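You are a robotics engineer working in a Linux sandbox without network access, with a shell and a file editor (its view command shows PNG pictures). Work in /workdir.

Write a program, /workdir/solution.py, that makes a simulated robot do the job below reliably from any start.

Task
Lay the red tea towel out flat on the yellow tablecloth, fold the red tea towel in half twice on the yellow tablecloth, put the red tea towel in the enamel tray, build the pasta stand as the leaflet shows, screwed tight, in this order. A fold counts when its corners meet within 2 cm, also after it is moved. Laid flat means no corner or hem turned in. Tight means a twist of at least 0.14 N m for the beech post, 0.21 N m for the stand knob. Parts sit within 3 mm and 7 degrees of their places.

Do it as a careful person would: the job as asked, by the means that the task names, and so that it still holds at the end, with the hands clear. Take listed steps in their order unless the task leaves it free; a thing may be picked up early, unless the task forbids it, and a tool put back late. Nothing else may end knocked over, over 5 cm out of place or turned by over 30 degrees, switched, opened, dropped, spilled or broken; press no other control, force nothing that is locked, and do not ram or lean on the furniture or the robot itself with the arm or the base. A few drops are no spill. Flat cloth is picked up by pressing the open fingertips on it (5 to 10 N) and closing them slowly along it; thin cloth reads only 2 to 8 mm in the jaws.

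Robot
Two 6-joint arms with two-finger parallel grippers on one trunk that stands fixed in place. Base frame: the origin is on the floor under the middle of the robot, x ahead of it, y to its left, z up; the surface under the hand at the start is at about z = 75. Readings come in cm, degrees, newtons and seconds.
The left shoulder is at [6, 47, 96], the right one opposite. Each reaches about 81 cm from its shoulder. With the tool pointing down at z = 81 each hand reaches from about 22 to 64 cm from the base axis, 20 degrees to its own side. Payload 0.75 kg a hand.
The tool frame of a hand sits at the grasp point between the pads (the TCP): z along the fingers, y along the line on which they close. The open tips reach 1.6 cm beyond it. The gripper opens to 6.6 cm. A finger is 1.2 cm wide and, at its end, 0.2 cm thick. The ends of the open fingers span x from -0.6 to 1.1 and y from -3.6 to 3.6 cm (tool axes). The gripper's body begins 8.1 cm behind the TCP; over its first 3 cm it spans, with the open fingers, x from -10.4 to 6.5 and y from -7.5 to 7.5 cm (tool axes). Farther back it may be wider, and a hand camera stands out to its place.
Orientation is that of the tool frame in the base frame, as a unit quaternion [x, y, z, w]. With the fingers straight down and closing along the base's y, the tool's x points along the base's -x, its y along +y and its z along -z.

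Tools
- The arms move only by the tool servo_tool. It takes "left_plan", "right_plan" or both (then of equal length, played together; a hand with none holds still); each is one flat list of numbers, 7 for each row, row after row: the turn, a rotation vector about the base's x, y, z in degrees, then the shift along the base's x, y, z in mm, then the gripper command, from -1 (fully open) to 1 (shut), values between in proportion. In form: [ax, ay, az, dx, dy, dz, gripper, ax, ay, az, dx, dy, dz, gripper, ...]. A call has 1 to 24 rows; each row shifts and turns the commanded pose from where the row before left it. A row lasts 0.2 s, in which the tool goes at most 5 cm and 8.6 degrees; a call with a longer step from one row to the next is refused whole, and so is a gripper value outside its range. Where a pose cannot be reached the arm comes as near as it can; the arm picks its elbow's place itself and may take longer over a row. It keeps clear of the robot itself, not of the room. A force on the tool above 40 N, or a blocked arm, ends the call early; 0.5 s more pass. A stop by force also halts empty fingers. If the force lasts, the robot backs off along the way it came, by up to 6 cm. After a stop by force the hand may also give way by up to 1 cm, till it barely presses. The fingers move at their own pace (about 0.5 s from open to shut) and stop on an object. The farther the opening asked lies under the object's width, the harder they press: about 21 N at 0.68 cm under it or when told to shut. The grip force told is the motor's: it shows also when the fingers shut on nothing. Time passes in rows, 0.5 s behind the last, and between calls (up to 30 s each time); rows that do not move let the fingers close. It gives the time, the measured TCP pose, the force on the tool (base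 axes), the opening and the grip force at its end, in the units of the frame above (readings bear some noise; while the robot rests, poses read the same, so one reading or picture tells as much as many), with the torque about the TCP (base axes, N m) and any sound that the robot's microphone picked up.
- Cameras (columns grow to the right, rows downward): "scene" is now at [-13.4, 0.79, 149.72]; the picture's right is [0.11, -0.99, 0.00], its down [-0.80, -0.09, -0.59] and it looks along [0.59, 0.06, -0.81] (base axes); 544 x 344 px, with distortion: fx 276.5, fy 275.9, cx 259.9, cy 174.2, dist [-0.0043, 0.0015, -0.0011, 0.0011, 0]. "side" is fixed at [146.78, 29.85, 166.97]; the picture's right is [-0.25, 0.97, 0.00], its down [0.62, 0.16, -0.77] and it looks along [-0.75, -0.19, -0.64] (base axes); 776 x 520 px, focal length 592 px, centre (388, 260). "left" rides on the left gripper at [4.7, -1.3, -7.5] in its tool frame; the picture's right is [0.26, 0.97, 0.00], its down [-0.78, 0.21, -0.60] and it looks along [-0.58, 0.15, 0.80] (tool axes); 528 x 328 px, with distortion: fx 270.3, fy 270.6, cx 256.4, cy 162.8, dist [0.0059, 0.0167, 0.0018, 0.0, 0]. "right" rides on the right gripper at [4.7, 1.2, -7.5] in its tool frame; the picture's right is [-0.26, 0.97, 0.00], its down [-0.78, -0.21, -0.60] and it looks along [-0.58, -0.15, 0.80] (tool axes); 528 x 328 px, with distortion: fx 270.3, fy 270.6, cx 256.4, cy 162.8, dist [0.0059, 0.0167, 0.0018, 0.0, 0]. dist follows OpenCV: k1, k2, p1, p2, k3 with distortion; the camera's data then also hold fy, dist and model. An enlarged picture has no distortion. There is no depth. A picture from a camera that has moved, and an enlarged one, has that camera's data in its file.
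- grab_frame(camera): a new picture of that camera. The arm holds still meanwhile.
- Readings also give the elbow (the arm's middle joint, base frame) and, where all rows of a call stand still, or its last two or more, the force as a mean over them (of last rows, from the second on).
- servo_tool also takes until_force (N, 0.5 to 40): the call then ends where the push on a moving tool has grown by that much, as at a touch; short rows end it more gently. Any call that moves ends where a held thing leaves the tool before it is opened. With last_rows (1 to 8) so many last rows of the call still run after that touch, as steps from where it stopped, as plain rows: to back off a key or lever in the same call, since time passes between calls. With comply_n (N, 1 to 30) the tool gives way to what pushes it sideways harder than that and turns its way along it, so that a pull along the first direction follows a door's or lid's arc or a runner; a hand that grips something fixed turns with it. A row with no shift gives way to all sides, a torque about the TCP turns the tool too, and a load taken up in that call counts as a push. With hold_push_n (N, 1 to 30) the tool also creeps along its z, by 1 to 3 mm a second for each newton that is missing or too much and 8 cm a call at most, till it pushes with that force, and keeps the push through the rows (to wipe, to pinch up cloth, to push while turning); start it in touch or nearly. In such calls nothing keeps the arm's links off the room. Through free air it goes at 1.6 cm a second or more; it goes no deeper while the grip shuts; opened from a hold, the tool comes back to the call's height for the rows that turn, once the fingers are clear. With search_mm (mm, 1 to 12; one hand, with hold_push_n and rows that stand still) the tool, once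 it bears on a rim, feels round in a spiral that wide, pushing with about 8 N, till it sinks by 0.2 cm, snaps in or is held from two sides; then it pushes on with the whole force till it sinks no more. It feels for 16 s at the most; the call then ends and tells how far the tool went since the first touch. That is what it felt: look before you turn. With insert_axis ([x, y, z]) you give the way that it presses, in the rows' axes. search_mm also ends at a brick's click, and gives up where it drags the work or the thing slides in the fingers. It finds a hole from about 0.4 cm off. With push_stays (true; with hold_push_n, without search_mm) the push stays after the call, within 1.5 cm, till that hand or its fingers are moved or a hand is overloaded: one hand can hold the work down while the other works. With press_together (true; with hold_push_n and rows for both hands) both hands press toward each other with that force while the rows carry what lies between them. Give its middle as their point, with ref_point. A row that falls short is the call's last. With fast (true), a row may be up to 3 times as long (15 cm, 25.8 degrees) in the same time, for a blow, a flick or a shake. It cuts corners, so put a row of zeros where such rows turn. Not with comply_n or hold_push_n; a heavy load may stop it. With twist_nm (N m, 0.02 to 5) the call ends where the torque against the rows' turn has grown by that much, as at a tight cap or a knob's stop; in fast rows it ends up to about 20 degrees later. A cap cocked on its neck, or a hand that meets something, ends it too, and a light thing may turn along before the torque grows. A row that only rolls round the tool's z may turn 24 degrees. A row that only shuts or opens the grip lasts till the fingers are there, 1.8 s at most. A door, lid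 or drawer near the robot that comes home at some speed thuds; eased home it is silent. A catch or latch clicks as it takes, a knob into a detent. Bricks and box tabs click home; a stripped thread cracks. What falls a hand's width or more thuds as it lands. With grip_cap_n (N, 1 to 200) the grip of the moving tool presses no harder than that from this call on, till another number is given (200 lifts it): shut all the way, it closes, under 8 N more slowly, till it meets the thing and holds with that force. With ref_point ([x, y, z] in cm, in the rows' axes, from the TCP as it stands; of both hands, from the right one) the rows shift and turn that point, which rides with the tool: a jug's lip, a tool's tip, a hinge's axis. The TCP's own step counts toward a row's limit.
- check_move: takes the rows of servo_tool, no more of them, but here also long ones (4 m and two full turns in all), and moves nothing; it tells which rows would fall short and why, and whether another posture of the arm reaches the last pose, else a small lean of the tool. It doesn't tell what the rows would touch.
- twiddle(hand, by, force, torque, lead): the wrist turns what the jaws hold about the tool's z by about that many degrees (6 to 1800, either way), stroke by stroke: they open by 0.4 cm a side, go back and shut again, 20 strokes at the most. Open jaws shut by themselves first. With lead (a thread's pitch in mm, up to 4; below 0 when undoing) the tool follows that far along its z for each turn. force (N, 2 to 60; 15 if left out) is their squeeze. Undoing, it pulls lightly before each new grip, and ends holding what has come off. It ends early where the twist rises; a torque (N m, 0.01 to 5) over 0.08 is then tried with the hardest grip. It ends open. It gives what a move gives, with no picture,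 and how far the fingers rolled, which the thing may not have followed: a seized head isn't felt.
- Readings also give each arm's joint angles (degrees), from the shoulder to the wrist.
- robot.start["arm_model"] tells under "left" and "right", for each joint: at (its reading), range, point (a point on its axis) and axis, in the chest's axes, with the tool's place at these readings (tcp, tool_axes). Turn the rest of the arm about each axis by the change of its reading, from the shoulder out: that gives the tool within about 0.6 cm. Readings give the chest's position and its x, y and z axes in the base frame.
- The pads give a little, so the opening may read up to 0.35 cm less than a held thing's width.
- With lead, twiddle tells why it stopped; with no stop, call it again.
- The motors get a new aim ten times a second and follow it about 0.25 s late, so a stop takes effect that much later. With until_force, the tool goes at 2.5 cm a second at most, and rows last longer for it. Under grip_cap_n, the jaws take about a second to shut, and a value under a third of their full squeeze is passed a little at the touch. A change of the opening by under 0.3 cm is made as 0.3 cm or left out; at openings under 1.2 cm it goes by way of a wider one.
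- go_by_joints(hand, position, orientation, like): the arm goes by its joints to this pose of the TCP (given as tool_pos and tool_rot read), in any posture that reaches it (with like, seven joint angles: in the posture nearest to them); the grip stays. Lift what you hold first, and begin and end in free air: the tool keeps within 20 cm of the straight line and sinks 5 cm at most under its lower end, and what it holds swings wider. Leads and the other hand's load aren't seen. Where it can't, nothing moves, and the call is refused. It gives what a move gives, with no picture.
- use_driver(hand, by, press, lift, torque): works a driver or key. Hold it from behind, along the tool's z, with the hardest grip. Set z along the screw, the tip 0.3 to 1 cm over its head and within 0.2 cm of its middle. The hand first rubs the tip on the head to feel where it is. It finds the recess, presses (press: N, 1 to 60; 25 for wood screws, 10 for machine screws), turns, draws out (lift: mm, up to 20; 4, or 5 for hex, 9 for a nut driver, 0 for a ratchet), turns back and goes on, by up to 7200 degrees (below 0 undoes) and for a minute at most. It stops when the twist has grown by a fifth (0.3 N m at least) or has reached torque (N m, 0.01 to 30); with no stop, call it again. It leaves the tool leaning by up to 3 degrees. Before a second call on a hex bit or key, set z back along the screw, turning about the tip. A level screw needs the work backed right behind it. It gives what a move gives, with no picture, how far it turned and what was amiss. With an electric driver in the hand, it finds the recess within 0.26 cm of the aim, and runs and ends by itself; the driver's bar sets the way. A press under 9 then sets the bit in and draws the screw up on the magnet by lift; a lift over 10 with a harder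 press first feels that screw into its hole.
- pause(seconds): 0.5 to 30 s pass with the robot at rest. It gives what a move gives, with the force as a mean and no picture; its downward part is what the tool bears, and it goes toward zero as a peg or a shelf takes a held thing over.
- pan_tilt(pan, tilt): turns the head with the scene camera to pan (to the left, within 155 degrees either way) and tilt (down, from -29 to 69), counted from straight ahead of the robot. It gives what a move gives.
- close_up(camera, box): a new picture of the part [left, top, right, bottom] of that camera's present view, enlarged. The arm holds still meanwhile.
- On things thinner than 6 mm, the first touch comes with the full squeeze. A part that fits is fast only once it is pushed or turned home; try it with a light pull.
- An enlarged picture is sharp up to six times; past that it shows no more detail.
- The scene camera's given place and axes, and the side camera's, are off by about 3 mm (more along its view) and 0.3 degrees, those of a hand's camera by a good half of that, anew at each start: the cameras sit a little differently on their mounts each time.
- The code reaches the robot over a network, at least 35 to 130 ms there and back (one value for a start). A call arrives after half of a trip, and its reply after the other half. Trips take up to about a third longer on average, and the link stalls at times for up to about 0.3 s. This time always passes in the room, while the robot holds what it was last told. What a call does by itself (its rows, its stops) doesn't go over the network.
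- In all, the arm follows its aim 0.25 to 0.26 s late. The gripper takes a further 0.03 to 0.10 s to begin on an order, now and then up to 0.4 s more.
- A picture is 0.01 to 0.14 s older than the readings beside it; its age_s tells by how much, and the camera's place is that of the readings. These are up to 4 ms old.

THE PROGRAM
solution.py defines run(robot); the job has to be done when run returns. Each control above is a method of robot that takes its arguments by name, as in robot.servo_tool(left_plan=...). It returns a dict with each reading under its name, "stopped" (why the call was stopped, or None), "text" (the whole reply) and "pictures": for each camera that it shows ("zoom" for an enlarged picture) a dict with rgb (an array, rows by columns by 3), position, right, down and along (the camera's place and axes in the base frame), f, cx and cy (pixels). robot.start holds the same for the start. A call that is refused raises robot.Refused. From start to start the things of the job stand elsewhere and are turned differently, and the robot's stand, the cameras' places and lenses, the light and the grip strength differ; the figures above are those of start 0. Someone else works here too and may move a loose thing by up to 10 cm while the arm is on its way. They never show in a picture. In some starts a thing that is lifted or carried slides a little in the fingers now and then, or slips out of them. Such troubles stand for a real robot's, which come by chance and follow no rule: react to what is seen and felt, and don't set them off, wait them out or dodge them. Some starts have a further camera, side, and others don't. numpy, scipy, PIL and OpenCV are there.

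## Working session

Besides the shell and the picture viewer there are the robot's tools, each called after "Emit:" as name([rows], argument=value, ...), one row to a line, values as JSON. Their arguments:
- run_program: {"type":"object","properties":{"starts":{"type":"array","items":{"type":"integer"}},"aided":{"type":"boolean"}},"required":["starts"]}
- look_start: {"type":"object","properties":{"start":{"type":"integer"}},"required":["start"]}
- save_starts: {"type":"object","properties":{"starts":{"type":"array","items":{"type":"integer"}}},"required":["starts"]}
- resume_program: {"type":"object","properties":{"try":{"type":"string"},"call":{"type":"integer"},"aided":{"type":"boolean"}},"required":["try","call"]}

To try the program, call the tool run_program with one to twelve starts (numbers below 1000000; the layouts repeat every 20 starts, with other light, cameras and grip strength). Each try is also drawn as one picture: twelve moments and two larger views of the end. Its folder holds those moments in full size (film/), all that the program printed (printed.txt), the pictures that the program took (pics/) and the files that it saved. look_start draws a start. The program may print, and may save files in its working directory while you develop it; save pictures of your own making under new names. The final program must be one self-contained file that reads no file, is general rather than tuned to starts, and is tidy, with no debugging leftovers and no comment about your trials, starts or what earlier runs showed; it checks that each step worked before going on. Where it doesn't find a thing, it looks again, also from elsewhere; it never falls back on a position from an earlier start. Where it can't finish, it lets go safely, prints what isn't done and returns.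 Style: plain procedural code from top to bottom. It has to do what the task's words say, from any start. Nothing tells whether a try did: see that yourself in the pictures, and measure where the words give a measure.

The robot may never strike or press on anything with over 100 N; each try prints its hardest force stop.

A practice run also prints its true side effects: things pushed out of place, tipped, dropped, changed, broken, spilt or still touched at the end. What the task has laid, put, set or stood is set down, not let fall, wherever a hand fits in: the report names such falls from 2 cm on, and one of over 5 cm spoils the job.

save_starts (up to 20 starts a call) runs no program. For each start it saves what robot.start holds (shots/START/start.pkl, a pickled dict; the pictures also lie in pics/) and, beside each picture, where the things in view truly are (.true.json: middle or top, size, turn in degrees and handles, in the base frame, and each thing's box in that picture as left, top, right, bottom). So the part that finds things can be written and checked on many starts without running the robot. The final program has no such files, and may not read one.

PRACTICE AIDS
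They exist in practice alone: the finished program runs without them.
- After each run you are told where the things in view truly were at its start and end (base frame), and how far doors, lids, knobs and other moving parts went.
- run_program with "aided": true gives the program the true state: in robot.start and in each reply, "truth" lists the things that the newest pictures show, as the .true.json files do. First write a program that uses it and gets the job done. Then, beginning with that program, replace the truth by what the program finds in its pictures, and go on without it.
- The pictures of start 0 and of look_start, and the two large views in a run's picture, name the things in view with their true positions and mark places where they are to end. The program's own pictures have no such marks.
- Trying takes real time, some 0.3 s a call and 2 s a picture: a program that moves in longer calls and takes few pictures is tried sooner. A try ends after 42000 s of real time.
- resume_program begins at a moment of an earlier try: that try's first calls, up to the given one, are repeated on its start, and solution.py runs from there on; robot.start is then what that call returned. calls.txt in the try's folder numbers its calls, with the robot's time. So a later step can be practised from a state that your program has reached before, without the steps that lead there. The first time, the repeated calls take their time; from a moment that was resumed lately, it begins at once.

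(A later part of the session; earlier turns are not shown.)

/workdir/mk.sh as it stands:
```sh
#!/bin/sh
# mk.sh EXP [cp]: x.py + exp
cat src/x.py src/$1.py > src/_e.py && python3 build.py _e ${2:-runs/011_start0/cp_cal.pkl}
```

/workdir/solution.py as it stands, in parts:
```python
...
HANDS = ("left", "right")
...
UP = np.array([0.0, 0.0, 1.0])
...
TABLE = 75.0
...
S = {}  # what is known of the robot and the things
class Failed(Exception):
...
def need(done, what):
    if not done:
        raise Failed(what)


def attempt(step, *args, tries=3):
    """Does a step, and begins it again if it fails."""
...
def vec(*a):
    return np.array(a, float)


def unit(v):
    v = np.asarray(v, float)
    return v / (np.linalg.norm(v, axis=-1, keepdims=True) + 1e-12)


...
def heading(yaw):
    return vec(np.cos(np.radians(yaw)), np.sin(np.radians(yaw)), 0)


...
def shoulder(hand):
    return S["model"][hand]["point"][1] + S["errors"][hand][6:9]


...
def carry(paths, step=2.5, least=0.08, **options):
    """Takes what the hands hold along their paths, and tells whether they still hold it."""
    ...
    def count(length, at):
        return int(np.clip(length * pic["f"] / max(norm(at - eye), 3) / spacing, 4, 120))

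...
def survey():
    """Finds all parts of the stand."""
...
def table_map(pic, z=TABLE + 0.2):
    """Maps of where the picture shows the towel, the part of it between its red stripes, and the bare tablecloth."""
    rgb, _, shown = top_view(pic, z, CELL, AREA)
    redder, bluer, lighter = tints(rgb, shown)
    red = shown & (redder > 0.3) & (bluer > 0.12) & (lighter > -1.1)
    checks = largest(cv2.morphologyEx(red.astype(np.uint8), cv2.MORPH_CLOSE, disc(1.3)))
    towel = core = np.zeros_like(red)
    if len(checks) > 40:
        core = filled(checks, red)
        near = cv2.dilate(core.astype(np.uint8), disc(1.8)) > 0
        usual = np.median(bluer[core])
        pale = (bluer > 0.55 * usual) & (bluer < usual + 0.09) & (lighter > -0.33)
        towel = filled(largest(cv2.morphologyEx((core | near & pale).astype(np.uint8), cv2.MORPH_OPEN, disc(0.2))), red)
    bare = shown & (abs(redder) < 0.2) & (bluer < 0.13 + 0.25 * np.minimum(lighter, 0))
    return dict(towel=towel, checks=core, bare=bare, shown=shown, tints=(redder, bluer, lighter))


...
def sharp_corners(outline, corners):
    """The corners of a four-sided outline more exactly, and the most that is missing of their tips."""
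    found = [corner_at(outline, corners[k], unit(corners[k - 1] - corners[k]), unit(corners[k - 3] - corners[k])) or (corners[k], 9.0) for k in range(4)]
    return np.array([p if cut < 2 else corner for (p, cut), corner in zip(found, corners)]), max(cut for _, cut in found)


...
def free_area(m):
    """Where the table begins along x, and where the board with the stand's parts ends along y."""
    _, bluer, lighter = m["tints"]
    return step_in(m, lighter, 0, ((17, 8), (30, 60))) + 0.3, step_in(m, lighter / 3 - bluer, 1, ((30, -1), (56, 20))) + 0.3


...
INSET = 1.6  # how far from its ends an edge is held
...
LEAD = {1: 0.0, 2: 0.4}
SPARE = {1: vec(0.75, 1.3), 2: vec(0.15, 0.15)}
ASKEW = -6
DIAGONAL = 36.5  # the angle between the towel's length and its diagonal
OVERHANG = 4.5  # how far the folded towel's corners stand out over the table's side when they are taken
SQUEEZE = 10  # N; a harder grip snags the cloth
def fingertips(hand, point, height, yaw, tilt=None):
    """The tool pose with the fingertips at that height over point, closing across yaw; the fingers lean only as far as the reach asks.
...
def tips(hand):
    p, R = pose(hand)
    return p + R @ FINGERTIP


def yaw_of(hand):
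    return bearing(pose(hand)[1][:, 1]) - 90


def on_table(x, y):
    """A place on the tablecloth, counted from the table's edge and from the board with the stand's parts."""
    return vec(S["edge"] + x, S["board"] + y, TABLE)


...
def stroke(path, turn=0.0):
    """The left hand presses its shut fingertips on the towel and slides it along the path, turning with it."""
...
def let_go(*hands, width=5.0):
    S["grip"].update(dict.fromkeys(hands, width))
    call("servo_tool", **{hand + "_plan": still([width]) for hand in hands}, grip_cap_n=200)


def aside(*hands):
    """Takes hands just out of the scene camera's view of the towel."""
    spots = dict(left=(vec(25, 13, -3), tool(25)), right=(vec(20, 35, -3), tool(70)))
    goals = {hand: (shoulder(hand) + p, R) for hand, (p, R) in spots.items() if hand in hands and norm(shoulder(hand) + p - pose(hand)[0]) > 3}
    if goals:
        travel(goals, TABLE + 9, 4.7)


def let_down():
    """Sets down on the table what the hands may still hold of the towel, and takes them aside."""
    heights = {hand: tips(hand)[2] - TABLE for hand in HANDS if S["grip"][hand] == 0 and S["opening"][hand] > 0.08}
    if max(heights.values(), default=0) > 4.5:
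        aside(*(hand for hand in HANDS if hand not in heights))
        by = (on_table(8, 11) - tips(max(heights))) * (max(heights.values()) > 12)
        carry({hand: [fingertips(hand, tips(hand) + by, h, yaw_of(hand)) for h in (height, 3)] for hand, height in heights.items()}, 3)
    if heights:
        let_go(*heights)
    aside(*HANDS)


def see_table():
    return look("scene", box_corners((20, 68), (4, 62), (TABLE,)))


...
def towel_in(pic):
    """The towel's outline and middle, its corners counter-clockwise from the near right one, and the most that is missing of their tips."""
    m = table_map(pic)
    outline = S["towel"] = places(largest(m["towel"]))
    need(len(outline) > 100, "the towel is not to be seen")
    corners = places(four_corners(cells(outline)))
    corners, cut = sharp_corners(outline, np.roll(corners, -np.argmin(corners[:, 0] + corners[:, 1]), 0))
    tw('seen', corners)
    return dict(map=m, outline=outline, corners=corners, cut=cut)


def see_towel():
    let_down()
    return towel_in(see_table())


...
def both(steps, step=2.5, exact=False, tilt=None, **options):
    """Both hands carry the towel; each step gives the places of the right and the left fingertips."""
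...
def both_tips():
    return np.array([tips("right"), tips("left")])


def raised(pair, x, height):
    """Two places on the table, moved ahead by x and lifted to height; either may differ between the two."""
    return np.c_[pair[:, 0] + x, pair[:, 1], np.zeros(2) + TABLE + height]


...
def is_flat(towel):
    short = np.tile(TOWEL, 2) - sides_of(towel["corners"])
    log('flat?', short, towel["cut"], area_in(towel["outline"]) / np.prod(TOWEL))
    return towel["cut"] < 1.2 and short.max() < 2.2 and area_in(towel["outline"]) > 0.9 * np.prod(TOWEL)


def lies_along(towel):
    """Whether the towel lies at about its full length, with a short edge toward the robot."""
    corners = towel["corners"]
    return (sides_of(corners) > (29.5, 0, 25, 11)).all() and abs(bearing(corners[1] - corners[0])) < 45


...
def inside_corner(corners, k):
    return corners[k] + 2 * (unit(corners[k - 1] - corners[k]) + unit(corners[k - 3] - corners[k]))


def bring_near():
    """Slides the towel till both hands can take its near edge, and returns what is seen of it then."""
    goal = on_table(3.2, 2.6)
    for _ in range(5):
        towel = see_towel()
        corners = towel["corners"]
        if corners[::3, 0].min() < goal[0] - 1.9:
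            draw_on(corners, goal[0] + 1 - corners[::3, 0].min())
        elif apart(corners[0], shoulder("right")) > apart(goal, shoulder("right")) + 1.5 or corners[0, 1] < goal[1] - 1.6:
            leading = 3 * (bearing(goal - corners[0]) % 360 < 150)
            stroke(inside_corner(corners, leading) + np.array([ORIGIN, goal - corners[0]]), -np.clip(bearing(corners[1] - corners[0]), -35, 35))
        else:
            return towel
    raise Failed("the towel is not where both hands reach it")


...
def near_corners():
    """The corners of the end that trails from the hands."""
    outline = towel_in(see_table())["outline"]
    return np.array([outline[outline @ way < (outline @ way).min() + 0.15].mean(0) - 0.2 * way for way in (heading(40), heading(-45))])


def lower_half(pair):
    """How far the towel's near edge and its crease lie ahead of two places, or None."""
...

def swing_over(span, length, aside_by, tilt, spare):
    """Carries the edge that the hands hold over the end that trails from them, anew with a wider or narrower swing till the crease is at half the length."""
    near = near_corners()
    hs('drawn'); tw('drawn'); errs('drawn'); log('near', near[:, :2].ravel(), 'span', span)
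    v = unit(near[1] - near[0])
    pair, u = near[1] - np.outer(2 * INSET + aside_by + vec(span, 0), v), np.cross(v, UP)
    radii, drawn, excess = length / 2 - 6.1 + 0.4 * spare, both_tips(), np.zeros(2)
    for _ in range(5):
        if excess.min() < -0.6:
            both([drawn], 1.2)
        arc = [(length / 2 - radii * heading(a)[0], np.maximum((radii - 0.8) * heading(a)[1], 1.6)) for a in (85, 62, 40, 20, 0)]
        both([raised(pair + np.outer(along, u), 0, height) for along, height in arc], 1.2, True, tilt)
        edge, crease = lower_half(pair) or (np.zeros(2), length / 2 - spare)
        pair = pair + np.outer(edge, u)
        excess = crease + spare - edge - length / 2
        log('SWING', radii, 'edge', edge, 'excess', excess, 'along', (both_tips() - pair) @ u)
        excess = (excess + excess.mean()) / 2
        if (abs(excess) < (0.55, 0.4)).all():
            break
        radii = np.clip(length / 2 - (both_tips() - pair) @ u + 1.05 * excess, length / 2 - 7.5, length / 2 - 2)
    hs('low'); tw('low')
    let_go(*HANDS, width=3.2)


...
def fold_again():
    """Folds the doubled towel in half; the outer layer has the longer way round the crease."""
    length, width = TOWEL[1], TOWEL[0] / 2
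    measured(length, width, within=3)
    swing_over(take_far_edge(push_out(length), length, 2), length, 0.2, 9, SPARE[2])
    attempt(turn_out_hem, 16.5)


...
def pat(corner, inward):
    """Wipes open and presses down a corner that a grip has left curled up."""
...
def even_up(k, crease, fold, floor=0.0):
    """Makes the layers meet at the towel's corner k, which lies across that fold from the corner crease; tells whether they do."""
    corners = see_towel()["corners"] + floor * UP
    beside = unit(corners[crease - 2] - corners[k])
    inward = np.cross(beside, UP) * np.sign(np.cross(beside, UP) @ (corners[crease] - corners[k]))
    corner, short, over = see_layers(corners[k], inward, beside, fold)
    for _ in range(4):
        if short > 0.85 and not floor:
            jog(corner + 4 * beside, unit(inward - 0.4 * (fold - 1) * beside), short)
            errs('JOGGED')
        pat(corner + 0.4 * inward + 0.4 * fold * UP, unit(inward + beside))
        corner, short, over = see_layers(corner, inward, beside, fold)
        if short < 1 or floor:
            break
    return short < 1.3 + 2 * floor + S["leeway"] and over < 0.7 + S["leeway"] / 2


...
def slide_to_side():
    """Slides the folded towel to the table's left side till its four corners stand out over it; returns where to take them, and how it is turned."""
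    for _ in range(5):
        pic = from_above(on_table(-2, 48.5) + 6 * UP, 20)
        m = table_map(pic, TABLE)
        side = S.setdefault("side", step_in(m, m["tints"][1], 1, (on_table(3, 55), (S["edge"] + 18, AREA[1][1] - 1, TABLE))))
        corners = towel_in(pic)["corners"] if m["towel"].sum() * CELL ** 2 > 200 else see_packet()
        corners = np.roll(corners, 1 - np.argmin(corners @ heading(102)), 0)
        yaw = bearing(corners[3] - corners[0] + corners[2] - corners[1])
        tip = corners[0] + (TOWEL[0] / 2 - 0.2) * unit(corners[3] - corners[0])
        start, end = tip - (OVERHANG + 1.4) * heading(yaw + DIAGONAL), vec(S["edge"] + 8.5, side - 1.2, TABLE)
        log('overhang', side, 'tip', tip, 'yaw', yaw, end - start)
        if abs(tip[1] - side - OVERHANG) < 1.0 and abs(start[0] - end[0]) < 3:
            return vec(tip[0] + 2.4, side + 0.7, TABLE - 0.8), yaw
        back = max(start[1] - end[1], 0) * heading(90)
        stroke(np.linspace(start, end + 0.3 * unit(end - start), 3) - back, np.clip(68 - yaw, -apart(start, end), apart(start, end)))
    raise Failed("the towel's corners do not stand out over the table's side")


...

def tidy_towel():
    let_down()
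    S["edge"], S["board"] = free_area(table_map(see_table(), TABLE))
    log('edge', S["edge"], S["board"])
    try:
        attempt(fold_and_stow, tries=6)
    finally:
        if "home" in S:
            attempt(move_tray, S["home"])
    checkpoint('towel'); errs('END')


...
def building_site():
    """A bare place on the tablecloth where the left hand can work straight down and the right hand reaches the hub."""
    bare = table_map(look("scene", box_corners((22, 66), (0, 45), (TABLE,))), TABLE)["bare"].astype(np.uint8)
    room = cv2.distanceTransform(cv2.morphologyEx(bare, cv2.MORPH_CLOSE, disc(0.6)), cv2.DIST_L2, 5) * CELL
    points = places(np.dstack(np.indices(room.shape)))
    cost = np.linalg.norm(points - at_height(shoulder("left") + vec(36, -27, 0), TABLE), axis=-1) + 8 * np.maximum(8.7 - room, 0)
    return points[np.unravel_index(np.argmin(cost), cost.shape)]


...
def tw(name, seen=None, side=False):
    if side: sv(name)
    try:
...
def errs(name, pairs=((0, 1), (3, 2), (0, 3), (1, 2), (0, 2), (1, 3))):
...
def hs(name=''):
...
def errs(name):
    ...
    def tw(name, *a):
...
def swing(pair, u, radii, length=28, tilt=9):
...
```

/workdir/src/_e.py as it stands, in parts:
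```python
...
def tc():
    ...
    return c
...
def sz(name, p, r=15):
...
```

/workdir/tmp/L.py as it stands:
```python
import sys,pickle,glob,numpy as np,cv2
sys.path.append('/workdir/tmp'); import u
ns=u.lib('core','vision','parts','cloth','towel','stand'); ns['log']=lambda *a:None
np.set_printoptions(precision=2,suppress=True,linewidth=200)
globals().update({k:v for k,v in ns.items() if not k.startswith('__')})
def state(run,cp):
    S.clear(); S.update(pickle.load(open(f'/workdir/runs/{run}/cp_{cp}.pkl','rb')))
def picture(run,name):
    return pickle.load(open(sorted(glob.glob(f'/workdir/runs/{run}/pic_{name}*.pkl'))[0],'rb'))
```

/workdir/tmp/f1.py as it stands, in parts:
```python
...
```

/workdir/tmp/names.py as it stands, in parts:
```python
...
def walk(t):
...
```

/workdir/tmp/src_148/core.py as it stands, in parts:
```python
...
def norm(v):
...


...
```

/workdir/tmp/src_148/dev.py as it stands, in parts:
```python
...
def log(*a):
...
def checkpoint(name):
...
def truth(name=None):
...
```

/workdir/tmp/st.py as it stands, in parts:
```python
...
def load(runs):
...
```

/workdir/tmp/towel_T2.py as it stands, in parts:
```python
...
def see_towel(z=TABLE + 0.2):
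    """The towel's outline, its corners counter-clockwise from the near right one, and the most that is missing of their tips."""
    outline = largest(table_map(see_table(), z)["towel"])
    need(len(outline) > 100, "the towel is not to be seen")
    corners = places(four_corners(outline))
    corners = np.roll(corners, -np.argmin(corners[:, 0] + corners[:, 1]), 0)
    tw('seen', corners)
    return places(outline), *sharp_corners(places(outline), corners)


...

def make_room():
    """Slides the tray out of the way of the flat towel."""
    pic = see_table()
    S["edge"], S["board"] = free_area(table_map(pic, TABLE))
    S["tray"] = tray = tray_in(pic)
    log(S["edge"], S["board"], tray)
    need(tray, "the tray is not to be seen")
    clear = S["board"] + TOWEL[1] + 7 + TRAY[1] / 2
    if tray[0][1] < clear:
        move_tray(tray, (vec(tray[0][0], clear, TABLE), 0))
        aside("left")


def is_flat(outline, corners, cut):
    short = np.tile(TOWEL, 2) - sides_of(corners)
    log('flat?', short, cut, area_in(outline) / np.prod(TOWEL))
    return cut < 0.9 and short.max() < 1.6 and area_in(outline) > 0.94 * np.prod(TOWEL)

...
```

View /workdir/tmp/m.png

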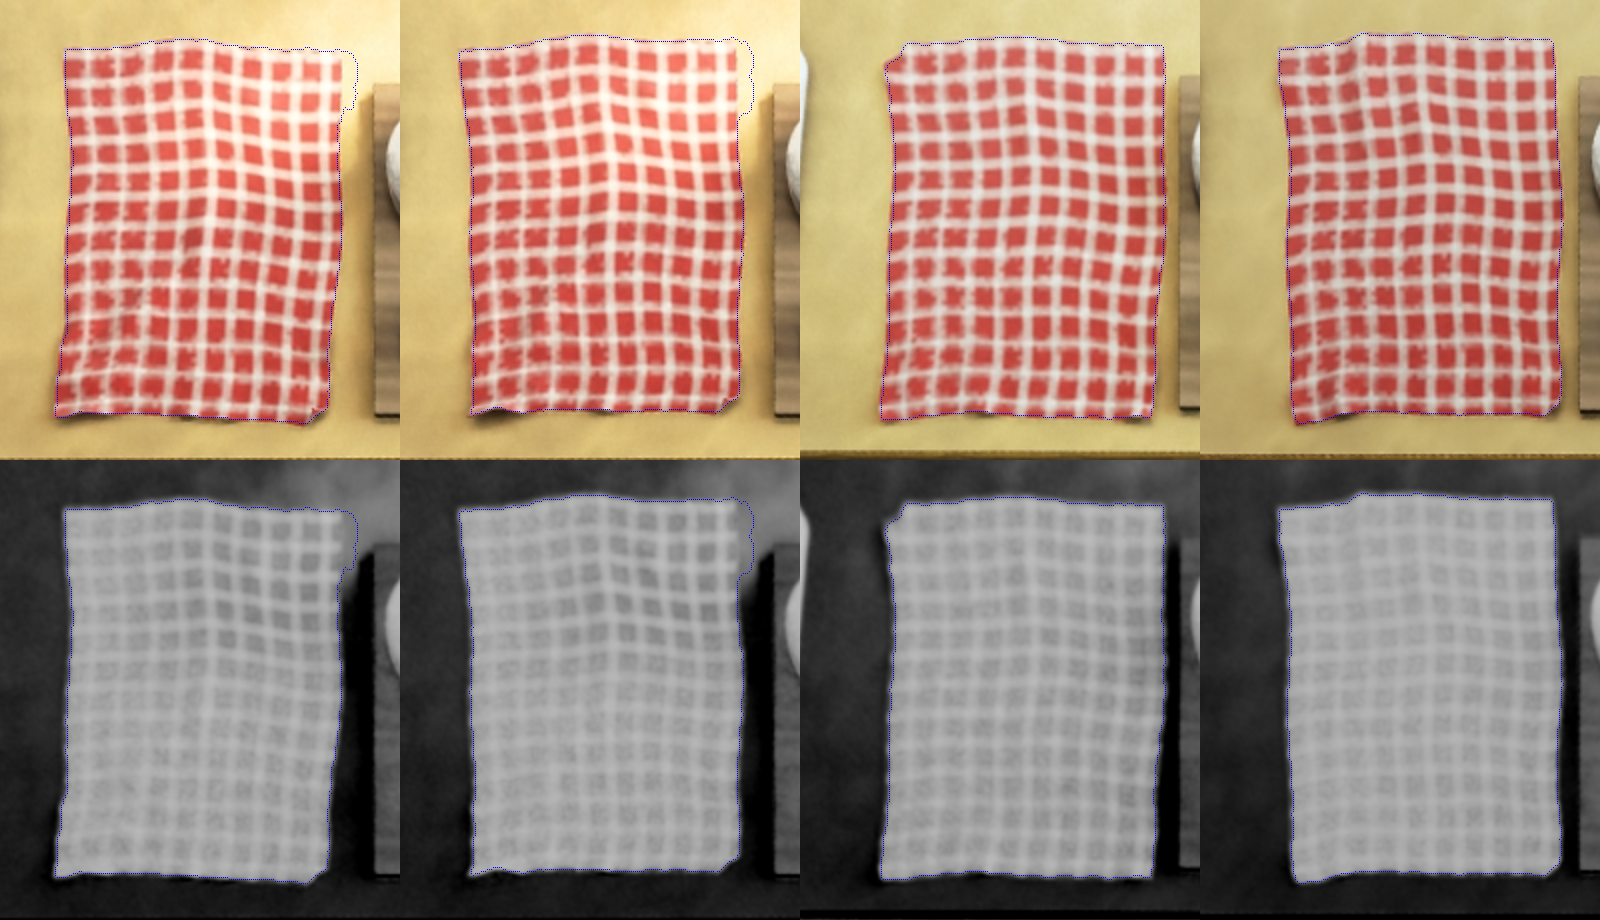

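```bash
cd /workdir && cat > tmp/p1.py <<'E'
import sys; sys.path.append('tmp'); from ed import F
with F('cloth') as f:
    f.rep("""        pale = (bluer > 0.55 * usual) & (bluer < usual + 0.09) & (lighter > -0.33)""",
"""        glare = np.interp(rgb[..., 1], (222, 245), (0, 0.1))
        pale = (bluer > 0.55 * usual + glare) & (bluer < usual + 0.09) & (lighter > -0.33)""")
    f.rep("more exactly, and the most that is missing of their tips", "more exactly, and how much is missing of their tips")
    f.rep("max(cut for _, cut in found)", "vec(*(cut for _, cut in found))")
with F('towel') as f:
    f.rep("and the most that is missing of their tips", "and how much is missing of their tips")
    f.rep("The towel's outline and middle, its corners", "The towel's outline, its corners")
    f.rep("SPARE = {1: vec(0.75, 1.3)", "SPARE = {1: vec(0.65, 1.2)")
    f.rep("OVERHANG = 4.5", "OVERHANG = 3.7")
    f.rep('towel["cut"] < 1.2 and', 'towel["cut"].max() < 1.3 and')
    f.rep("""        towel = see_towel()
        need(lies_along(towel) and is_flat(towel), "the towel does not lie flat")
""", """        towel = see_towel()
        for k in np.flatnonzero((abs(towel["cut"] - 1.4) < 0.6) & lies_along(towel)):
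            pat(towel["corners"][k], unit(inside_corner(towel["corners"], k) - towel["corners"][k]))
            towel = see_towel()
        need(lies_along(towel) and is_flat(towel), "the towel does not lie flat")
""")
    f.fn('swing_over', '''def swing(pair, length, radii, tilt):
    """Carries the held edge down an arc about the middle of the towel, whose near edge is at pair."""
    u = np.cross(unit(pair[1] - pair[0]), UP)
    arc = [(length / 2 - radii * heading(a)[0], np.maximum((radii - 0.8) * heading(a)[1], 1.6)) for a in (85, 62, 40, 20, 0)]
    both([raised(pair + np.outer(along, u), 0, height) for along, height in arc], 1.2, True, tilt)


def swing_over(span, length, aside_by, tilt, spare, beyond=0.0):
    """Lays the held edge over the end that trails from it, anew with a wider or narrower swing till the crease is at half the length.

    A folded right side looks short enough while its crease still lies flat; one more swing, wider there by beyond, rolls that up.
    """
    near = near_corners()
    hs('drawn'); tw('drawn'); errs('drawn'); log('near', near[:, :2].ravel(), 'span', span)
    v = unit(near[1] - near[0])
    pair, u = near[1] - np.outer(2 * INSET + aside_by + vec(span, 0), v), np.cross(v, UP)
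    radii, drawn, excess = length / 2 - 6.1 + 0.4 * spare, both_tips(), np.zeros(2)
    for _ in range(5):
        if excess.min() < -0.6:
            both([drawn], 1.2)
        swing(pair, length, radii, tilt)
        edge, crease = lower_half(pair) or (np.zeros(2), length / 2 - spare)
        pair = pair + np.outer(edge, u)
        excess = crease + spare - edge - length / 2
        log('SWING', radii, 'edge', edge, 'excess', excess, 'along', (both_tips() - pair) @ u)
        excess = (excess + excess.mean()) / 2
        radii = np.clip(length / 2 - (both_tips() - pair) @ u + 1.05 * excess, length / 2 - 7.5, length / 2 - 2)
        if (abs(excess) < (0.55, 0.4)).all():
            break
    if beyond and excess[0] > -0.2:
        swing(pair, length, radii + vec(beyond, -0.15), tilt)
    hs('low'); tw('low')
    let_go(*HANDS, width=3.2)


def brush_off():
    """Takes the open hands away toward the robot, which tips over what stands up between their fingers."""
    carry({hand: [fingertips(hand, tips(hand) - back * heading(0), height, yaw_of(hand), 9) for back, height in ((0.5, 2.8), (4.5, 3.8))] for hand in HANDS}, 1.2, rest=0)
''')
    f.rep("length, 0.2, 9, SPARE[2])\n", "length, 0.1, 9, SPARE[2], 0.9)\n    brush_off()\n")
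    f.rep("if short > 0.85 and not floor:", "if short > 1.15 - 0.3 * fold and not floor:")
    f.rep("tip - (OVERHANG + 1.4) * heading(yaw + DIAGONAL), vec(S[\"edge\"] + 8.5, side - 1.2, TABLE)", "tip - (OVERHANG + 2.1) * heading(yaw + DIAGONAL), vec(S[\"edge\"] + 8.5, side - 2, TABLE)")
    f.rep("if abs(tip[1] - side - OVERHANG) < 1.0 and", "if -0.8 < tip[1] - side - OVERHANG < 1.2 and")
    f.rep("def tidy_towel():", '''def make_room():
    """Finds the free part of the tablecloth; if the right hand could not work there, pushes the board with the stand's parts a little aside."""
    see_towel()
    S["edge"], S["board"] = free_area(table_map(see_table(), TABLE))
    log('edge', S["edge"], S["board"])
    first, goal = S["board"], max(S["board"] - 3.9, shoulder("right")[1] + 59)
    for _ in range(3 * (first > goal + 1.5)):
        if S["board"] > goal + 0.7:
            stroke([on_table(22, 2.2), on_table(22, goal - S["board"] + 0.4)])
            let_down()
            S["board"] = free_area(table_map(see_table(), TABLE))[1]
            log('board', S["board"])
    if S["board"] != first:
        survey()


def tidy_towel():''')
    f.rep('''    let_down()
    S["edge"], S["board"] = free_area(table_map(see_table(), TABLE))
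    log('edge', S["edge"], S["board"])
    try:''', '''    attempt(make_room)
    try:''')
with F('stand') as f:
    f.rep("    return points[np.unravel_index(np.argmin(cost), cost.shape)]", "    need(cost.min() < 7, \"there is no room to build where both hands reach\")\n    return points[np.unravel_index(np.argmin(cost), cost.shape)]")
E
python3 tmp/p1.py && cat > build.py <<'E'
import sys,zlib,base64,pickle,os,ast,collections
# build.py [exp [checkpoint.pkl]]; without arguments the final, stripped program
parts=['core','vision','parts','cloth','towel','stand','main']
s=''.join(open(f'src/{p}.py').read() for p in parts if os.path.exists(f'src/{p}.py'))
names=[n for b in ast.parse(s).body for n in ([b.name] if hasattr(b,'name') else [x.id for t in b.targets for x in ast.walk(t) if isinstance(x,ast.Name)] if isinstance(b,ast.Assign) else [])]
dup=[n for n,c in collections.Counter(names).items() if c>1]; assert not dup,dup
DEBUG=set('log hs sz sv tp tw errs text text2 checkpoint peek keep dump'.split())
def strip(s):
    lines=s.split('\n'); drop=set(); kept=set()
    for n in ast.walk(ast.parse(s)):
        if isinstance(n,ast.stmt):
            dbg=isinstance(n,ast.Expr) and isinstance(n.value,ast.Call) and getattr(n.value.func,'id','') in DEBUG or ast.unparse(n)=="S['span'] = span"
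            if dbg:
                drop|=set(range(n.lineno,n.end_lineno+1))
                for c in ast.walk(n):
                    if isinstance(c,ast.Call) and getattr(c.func,'id','') in ('call','look','move','shift','follow','grip','roll'): print('ACTION in debug line',n.lineno,lines[n.lineno-1])
            else: kept.add(n.lineno)
    assert not drop&kept,[lines[k-1] for k in drop&kept]
    s='\n'.join(l for k,l in enumerate(lines,1) if k not in drop)
    left=[n.lineno for n in ast.walk(ast.parse(s)) if isinstance(n,ast.Call) and getattr(n.func,'id','') in DEBUG]
    assert not left,[s.split('\n')[k-1] for k in left]
    return s
if len(sys.argv)>1:
    st=''
    if len(sys.argv)>2:
        raw=open(sys.argv[2],'rb').read();st=base64.b64encode(zlib.compress(raw)).decode();print('call',pickle.loads(raw)['calls'])
    s+=open('src/dev.py').read()+f'STATE={st!r}\n'+open(f'src/{sys.argv[1]}.py').read()
else: s=strip(s); print(s.count('\n'),'lines')
open('solution.py','w').write(s);compile(s,'solution.py','exec')
E
python3 build.py; python3 tmp/names.py | grep undefined | grep -v 'in top'; cd tmp && python3 f1.py
```

```text
2563 lines
153_start184 0.31341338 [np.float64(1.26), np.float64(0.37), np.float64(0.26), np.float64(0.1)]
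153_start184 0.31468678 [np.float64(1.46), np.float64(0.37), np.float64(0.15), np.float64(0.13)]
153_start185 0.30751753 [np.float64(0.54), np.float64(0.33), np.float64(1.17), np.float64(0.35)]
153_start193 0.3179984 [np.float64(1.06), np.float64(0.35), np.float64(0.23), np.float64(0.5)]
```

```bash
cd /workdir && cat > src/t6.py <<'E'
LIMIT = 4500
K = START % 20
_attempt = attempt
def attempt(step, *a, tries=3):
    if step is fold_and_stow:
        try: step(); log('PASS ok')
        except (Failed, TimeoutError) as e: log('PASS failed', e)
        errs('PASS'); let_down(); sz('end', vec(*truth('tea towel')['centre']), 11)
        return
    return _attempt(step, *a, tries=7 if step is lay_flat else tries)
_see_layers = see_layers
def see_layers(corner, inward, beside, fold):
    c, short, over = r = _see_layers(corner, inward, beside, fold)
    t = tc(); t = t[np.sort(np.argsort(np.linalg.norm(t - c, axis=1))[:2 * fold])]
    if fold == 1: t = t[np.argsort(t[:, 2])]
    log('OVERLAP %d short %4.1f over %4.1f' % (fold, short, over), 'in', ((t - c) @ inward).round(1), 'side', ((t - c) @ beside).round(1), 'z', (t - c)[:, 2].round(1), 'W%.1f' % max(norm(a - b) for a in t for b in t))
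    return r
_even_up = even_up
def even_up(*a):
    log('EVEN', a, _even_up(*a)); return True
E
./mk.sh t6; python3 tmp/d4.py 0 0 2>&1 | tail -5; python3 - <<'E'
import json,glob
t=json.load(open(glob.glob('/workdir/shots/18/**/*scene*.true.json',recursive=True)[0])); t=t['things'] if isinstance(t,dict) else t
print([o for o in t if 'tea towel' in o['name']])
E
```

```text
call 52
[61.24 28.62 78.7 ]
vacated 0.0
[49.8  67.82 75.7 ]
[64.24 31.62 78.7 ]
[61.24 28.62 78.7 ]
[{'name': 'red tea towel', 'centre': [46.9, 29.4, 75.9], 'corners': [[65.0, 24.2, 75.1], [61.0, 39.8, 75.1], [30.0, 37.8, 75.1], [29.6, 21.4, 75.1]], 'top_z': 78.7, 'own_corners': [[29.8, 34.6, 75.1], [29.6, 21.4, 75.1], [64.5, 25.8, 75.1], [61.0, 39.8, 75.1]], 'lies_open': 0.52, 'box': [189, 83, 242, 151]}]
```

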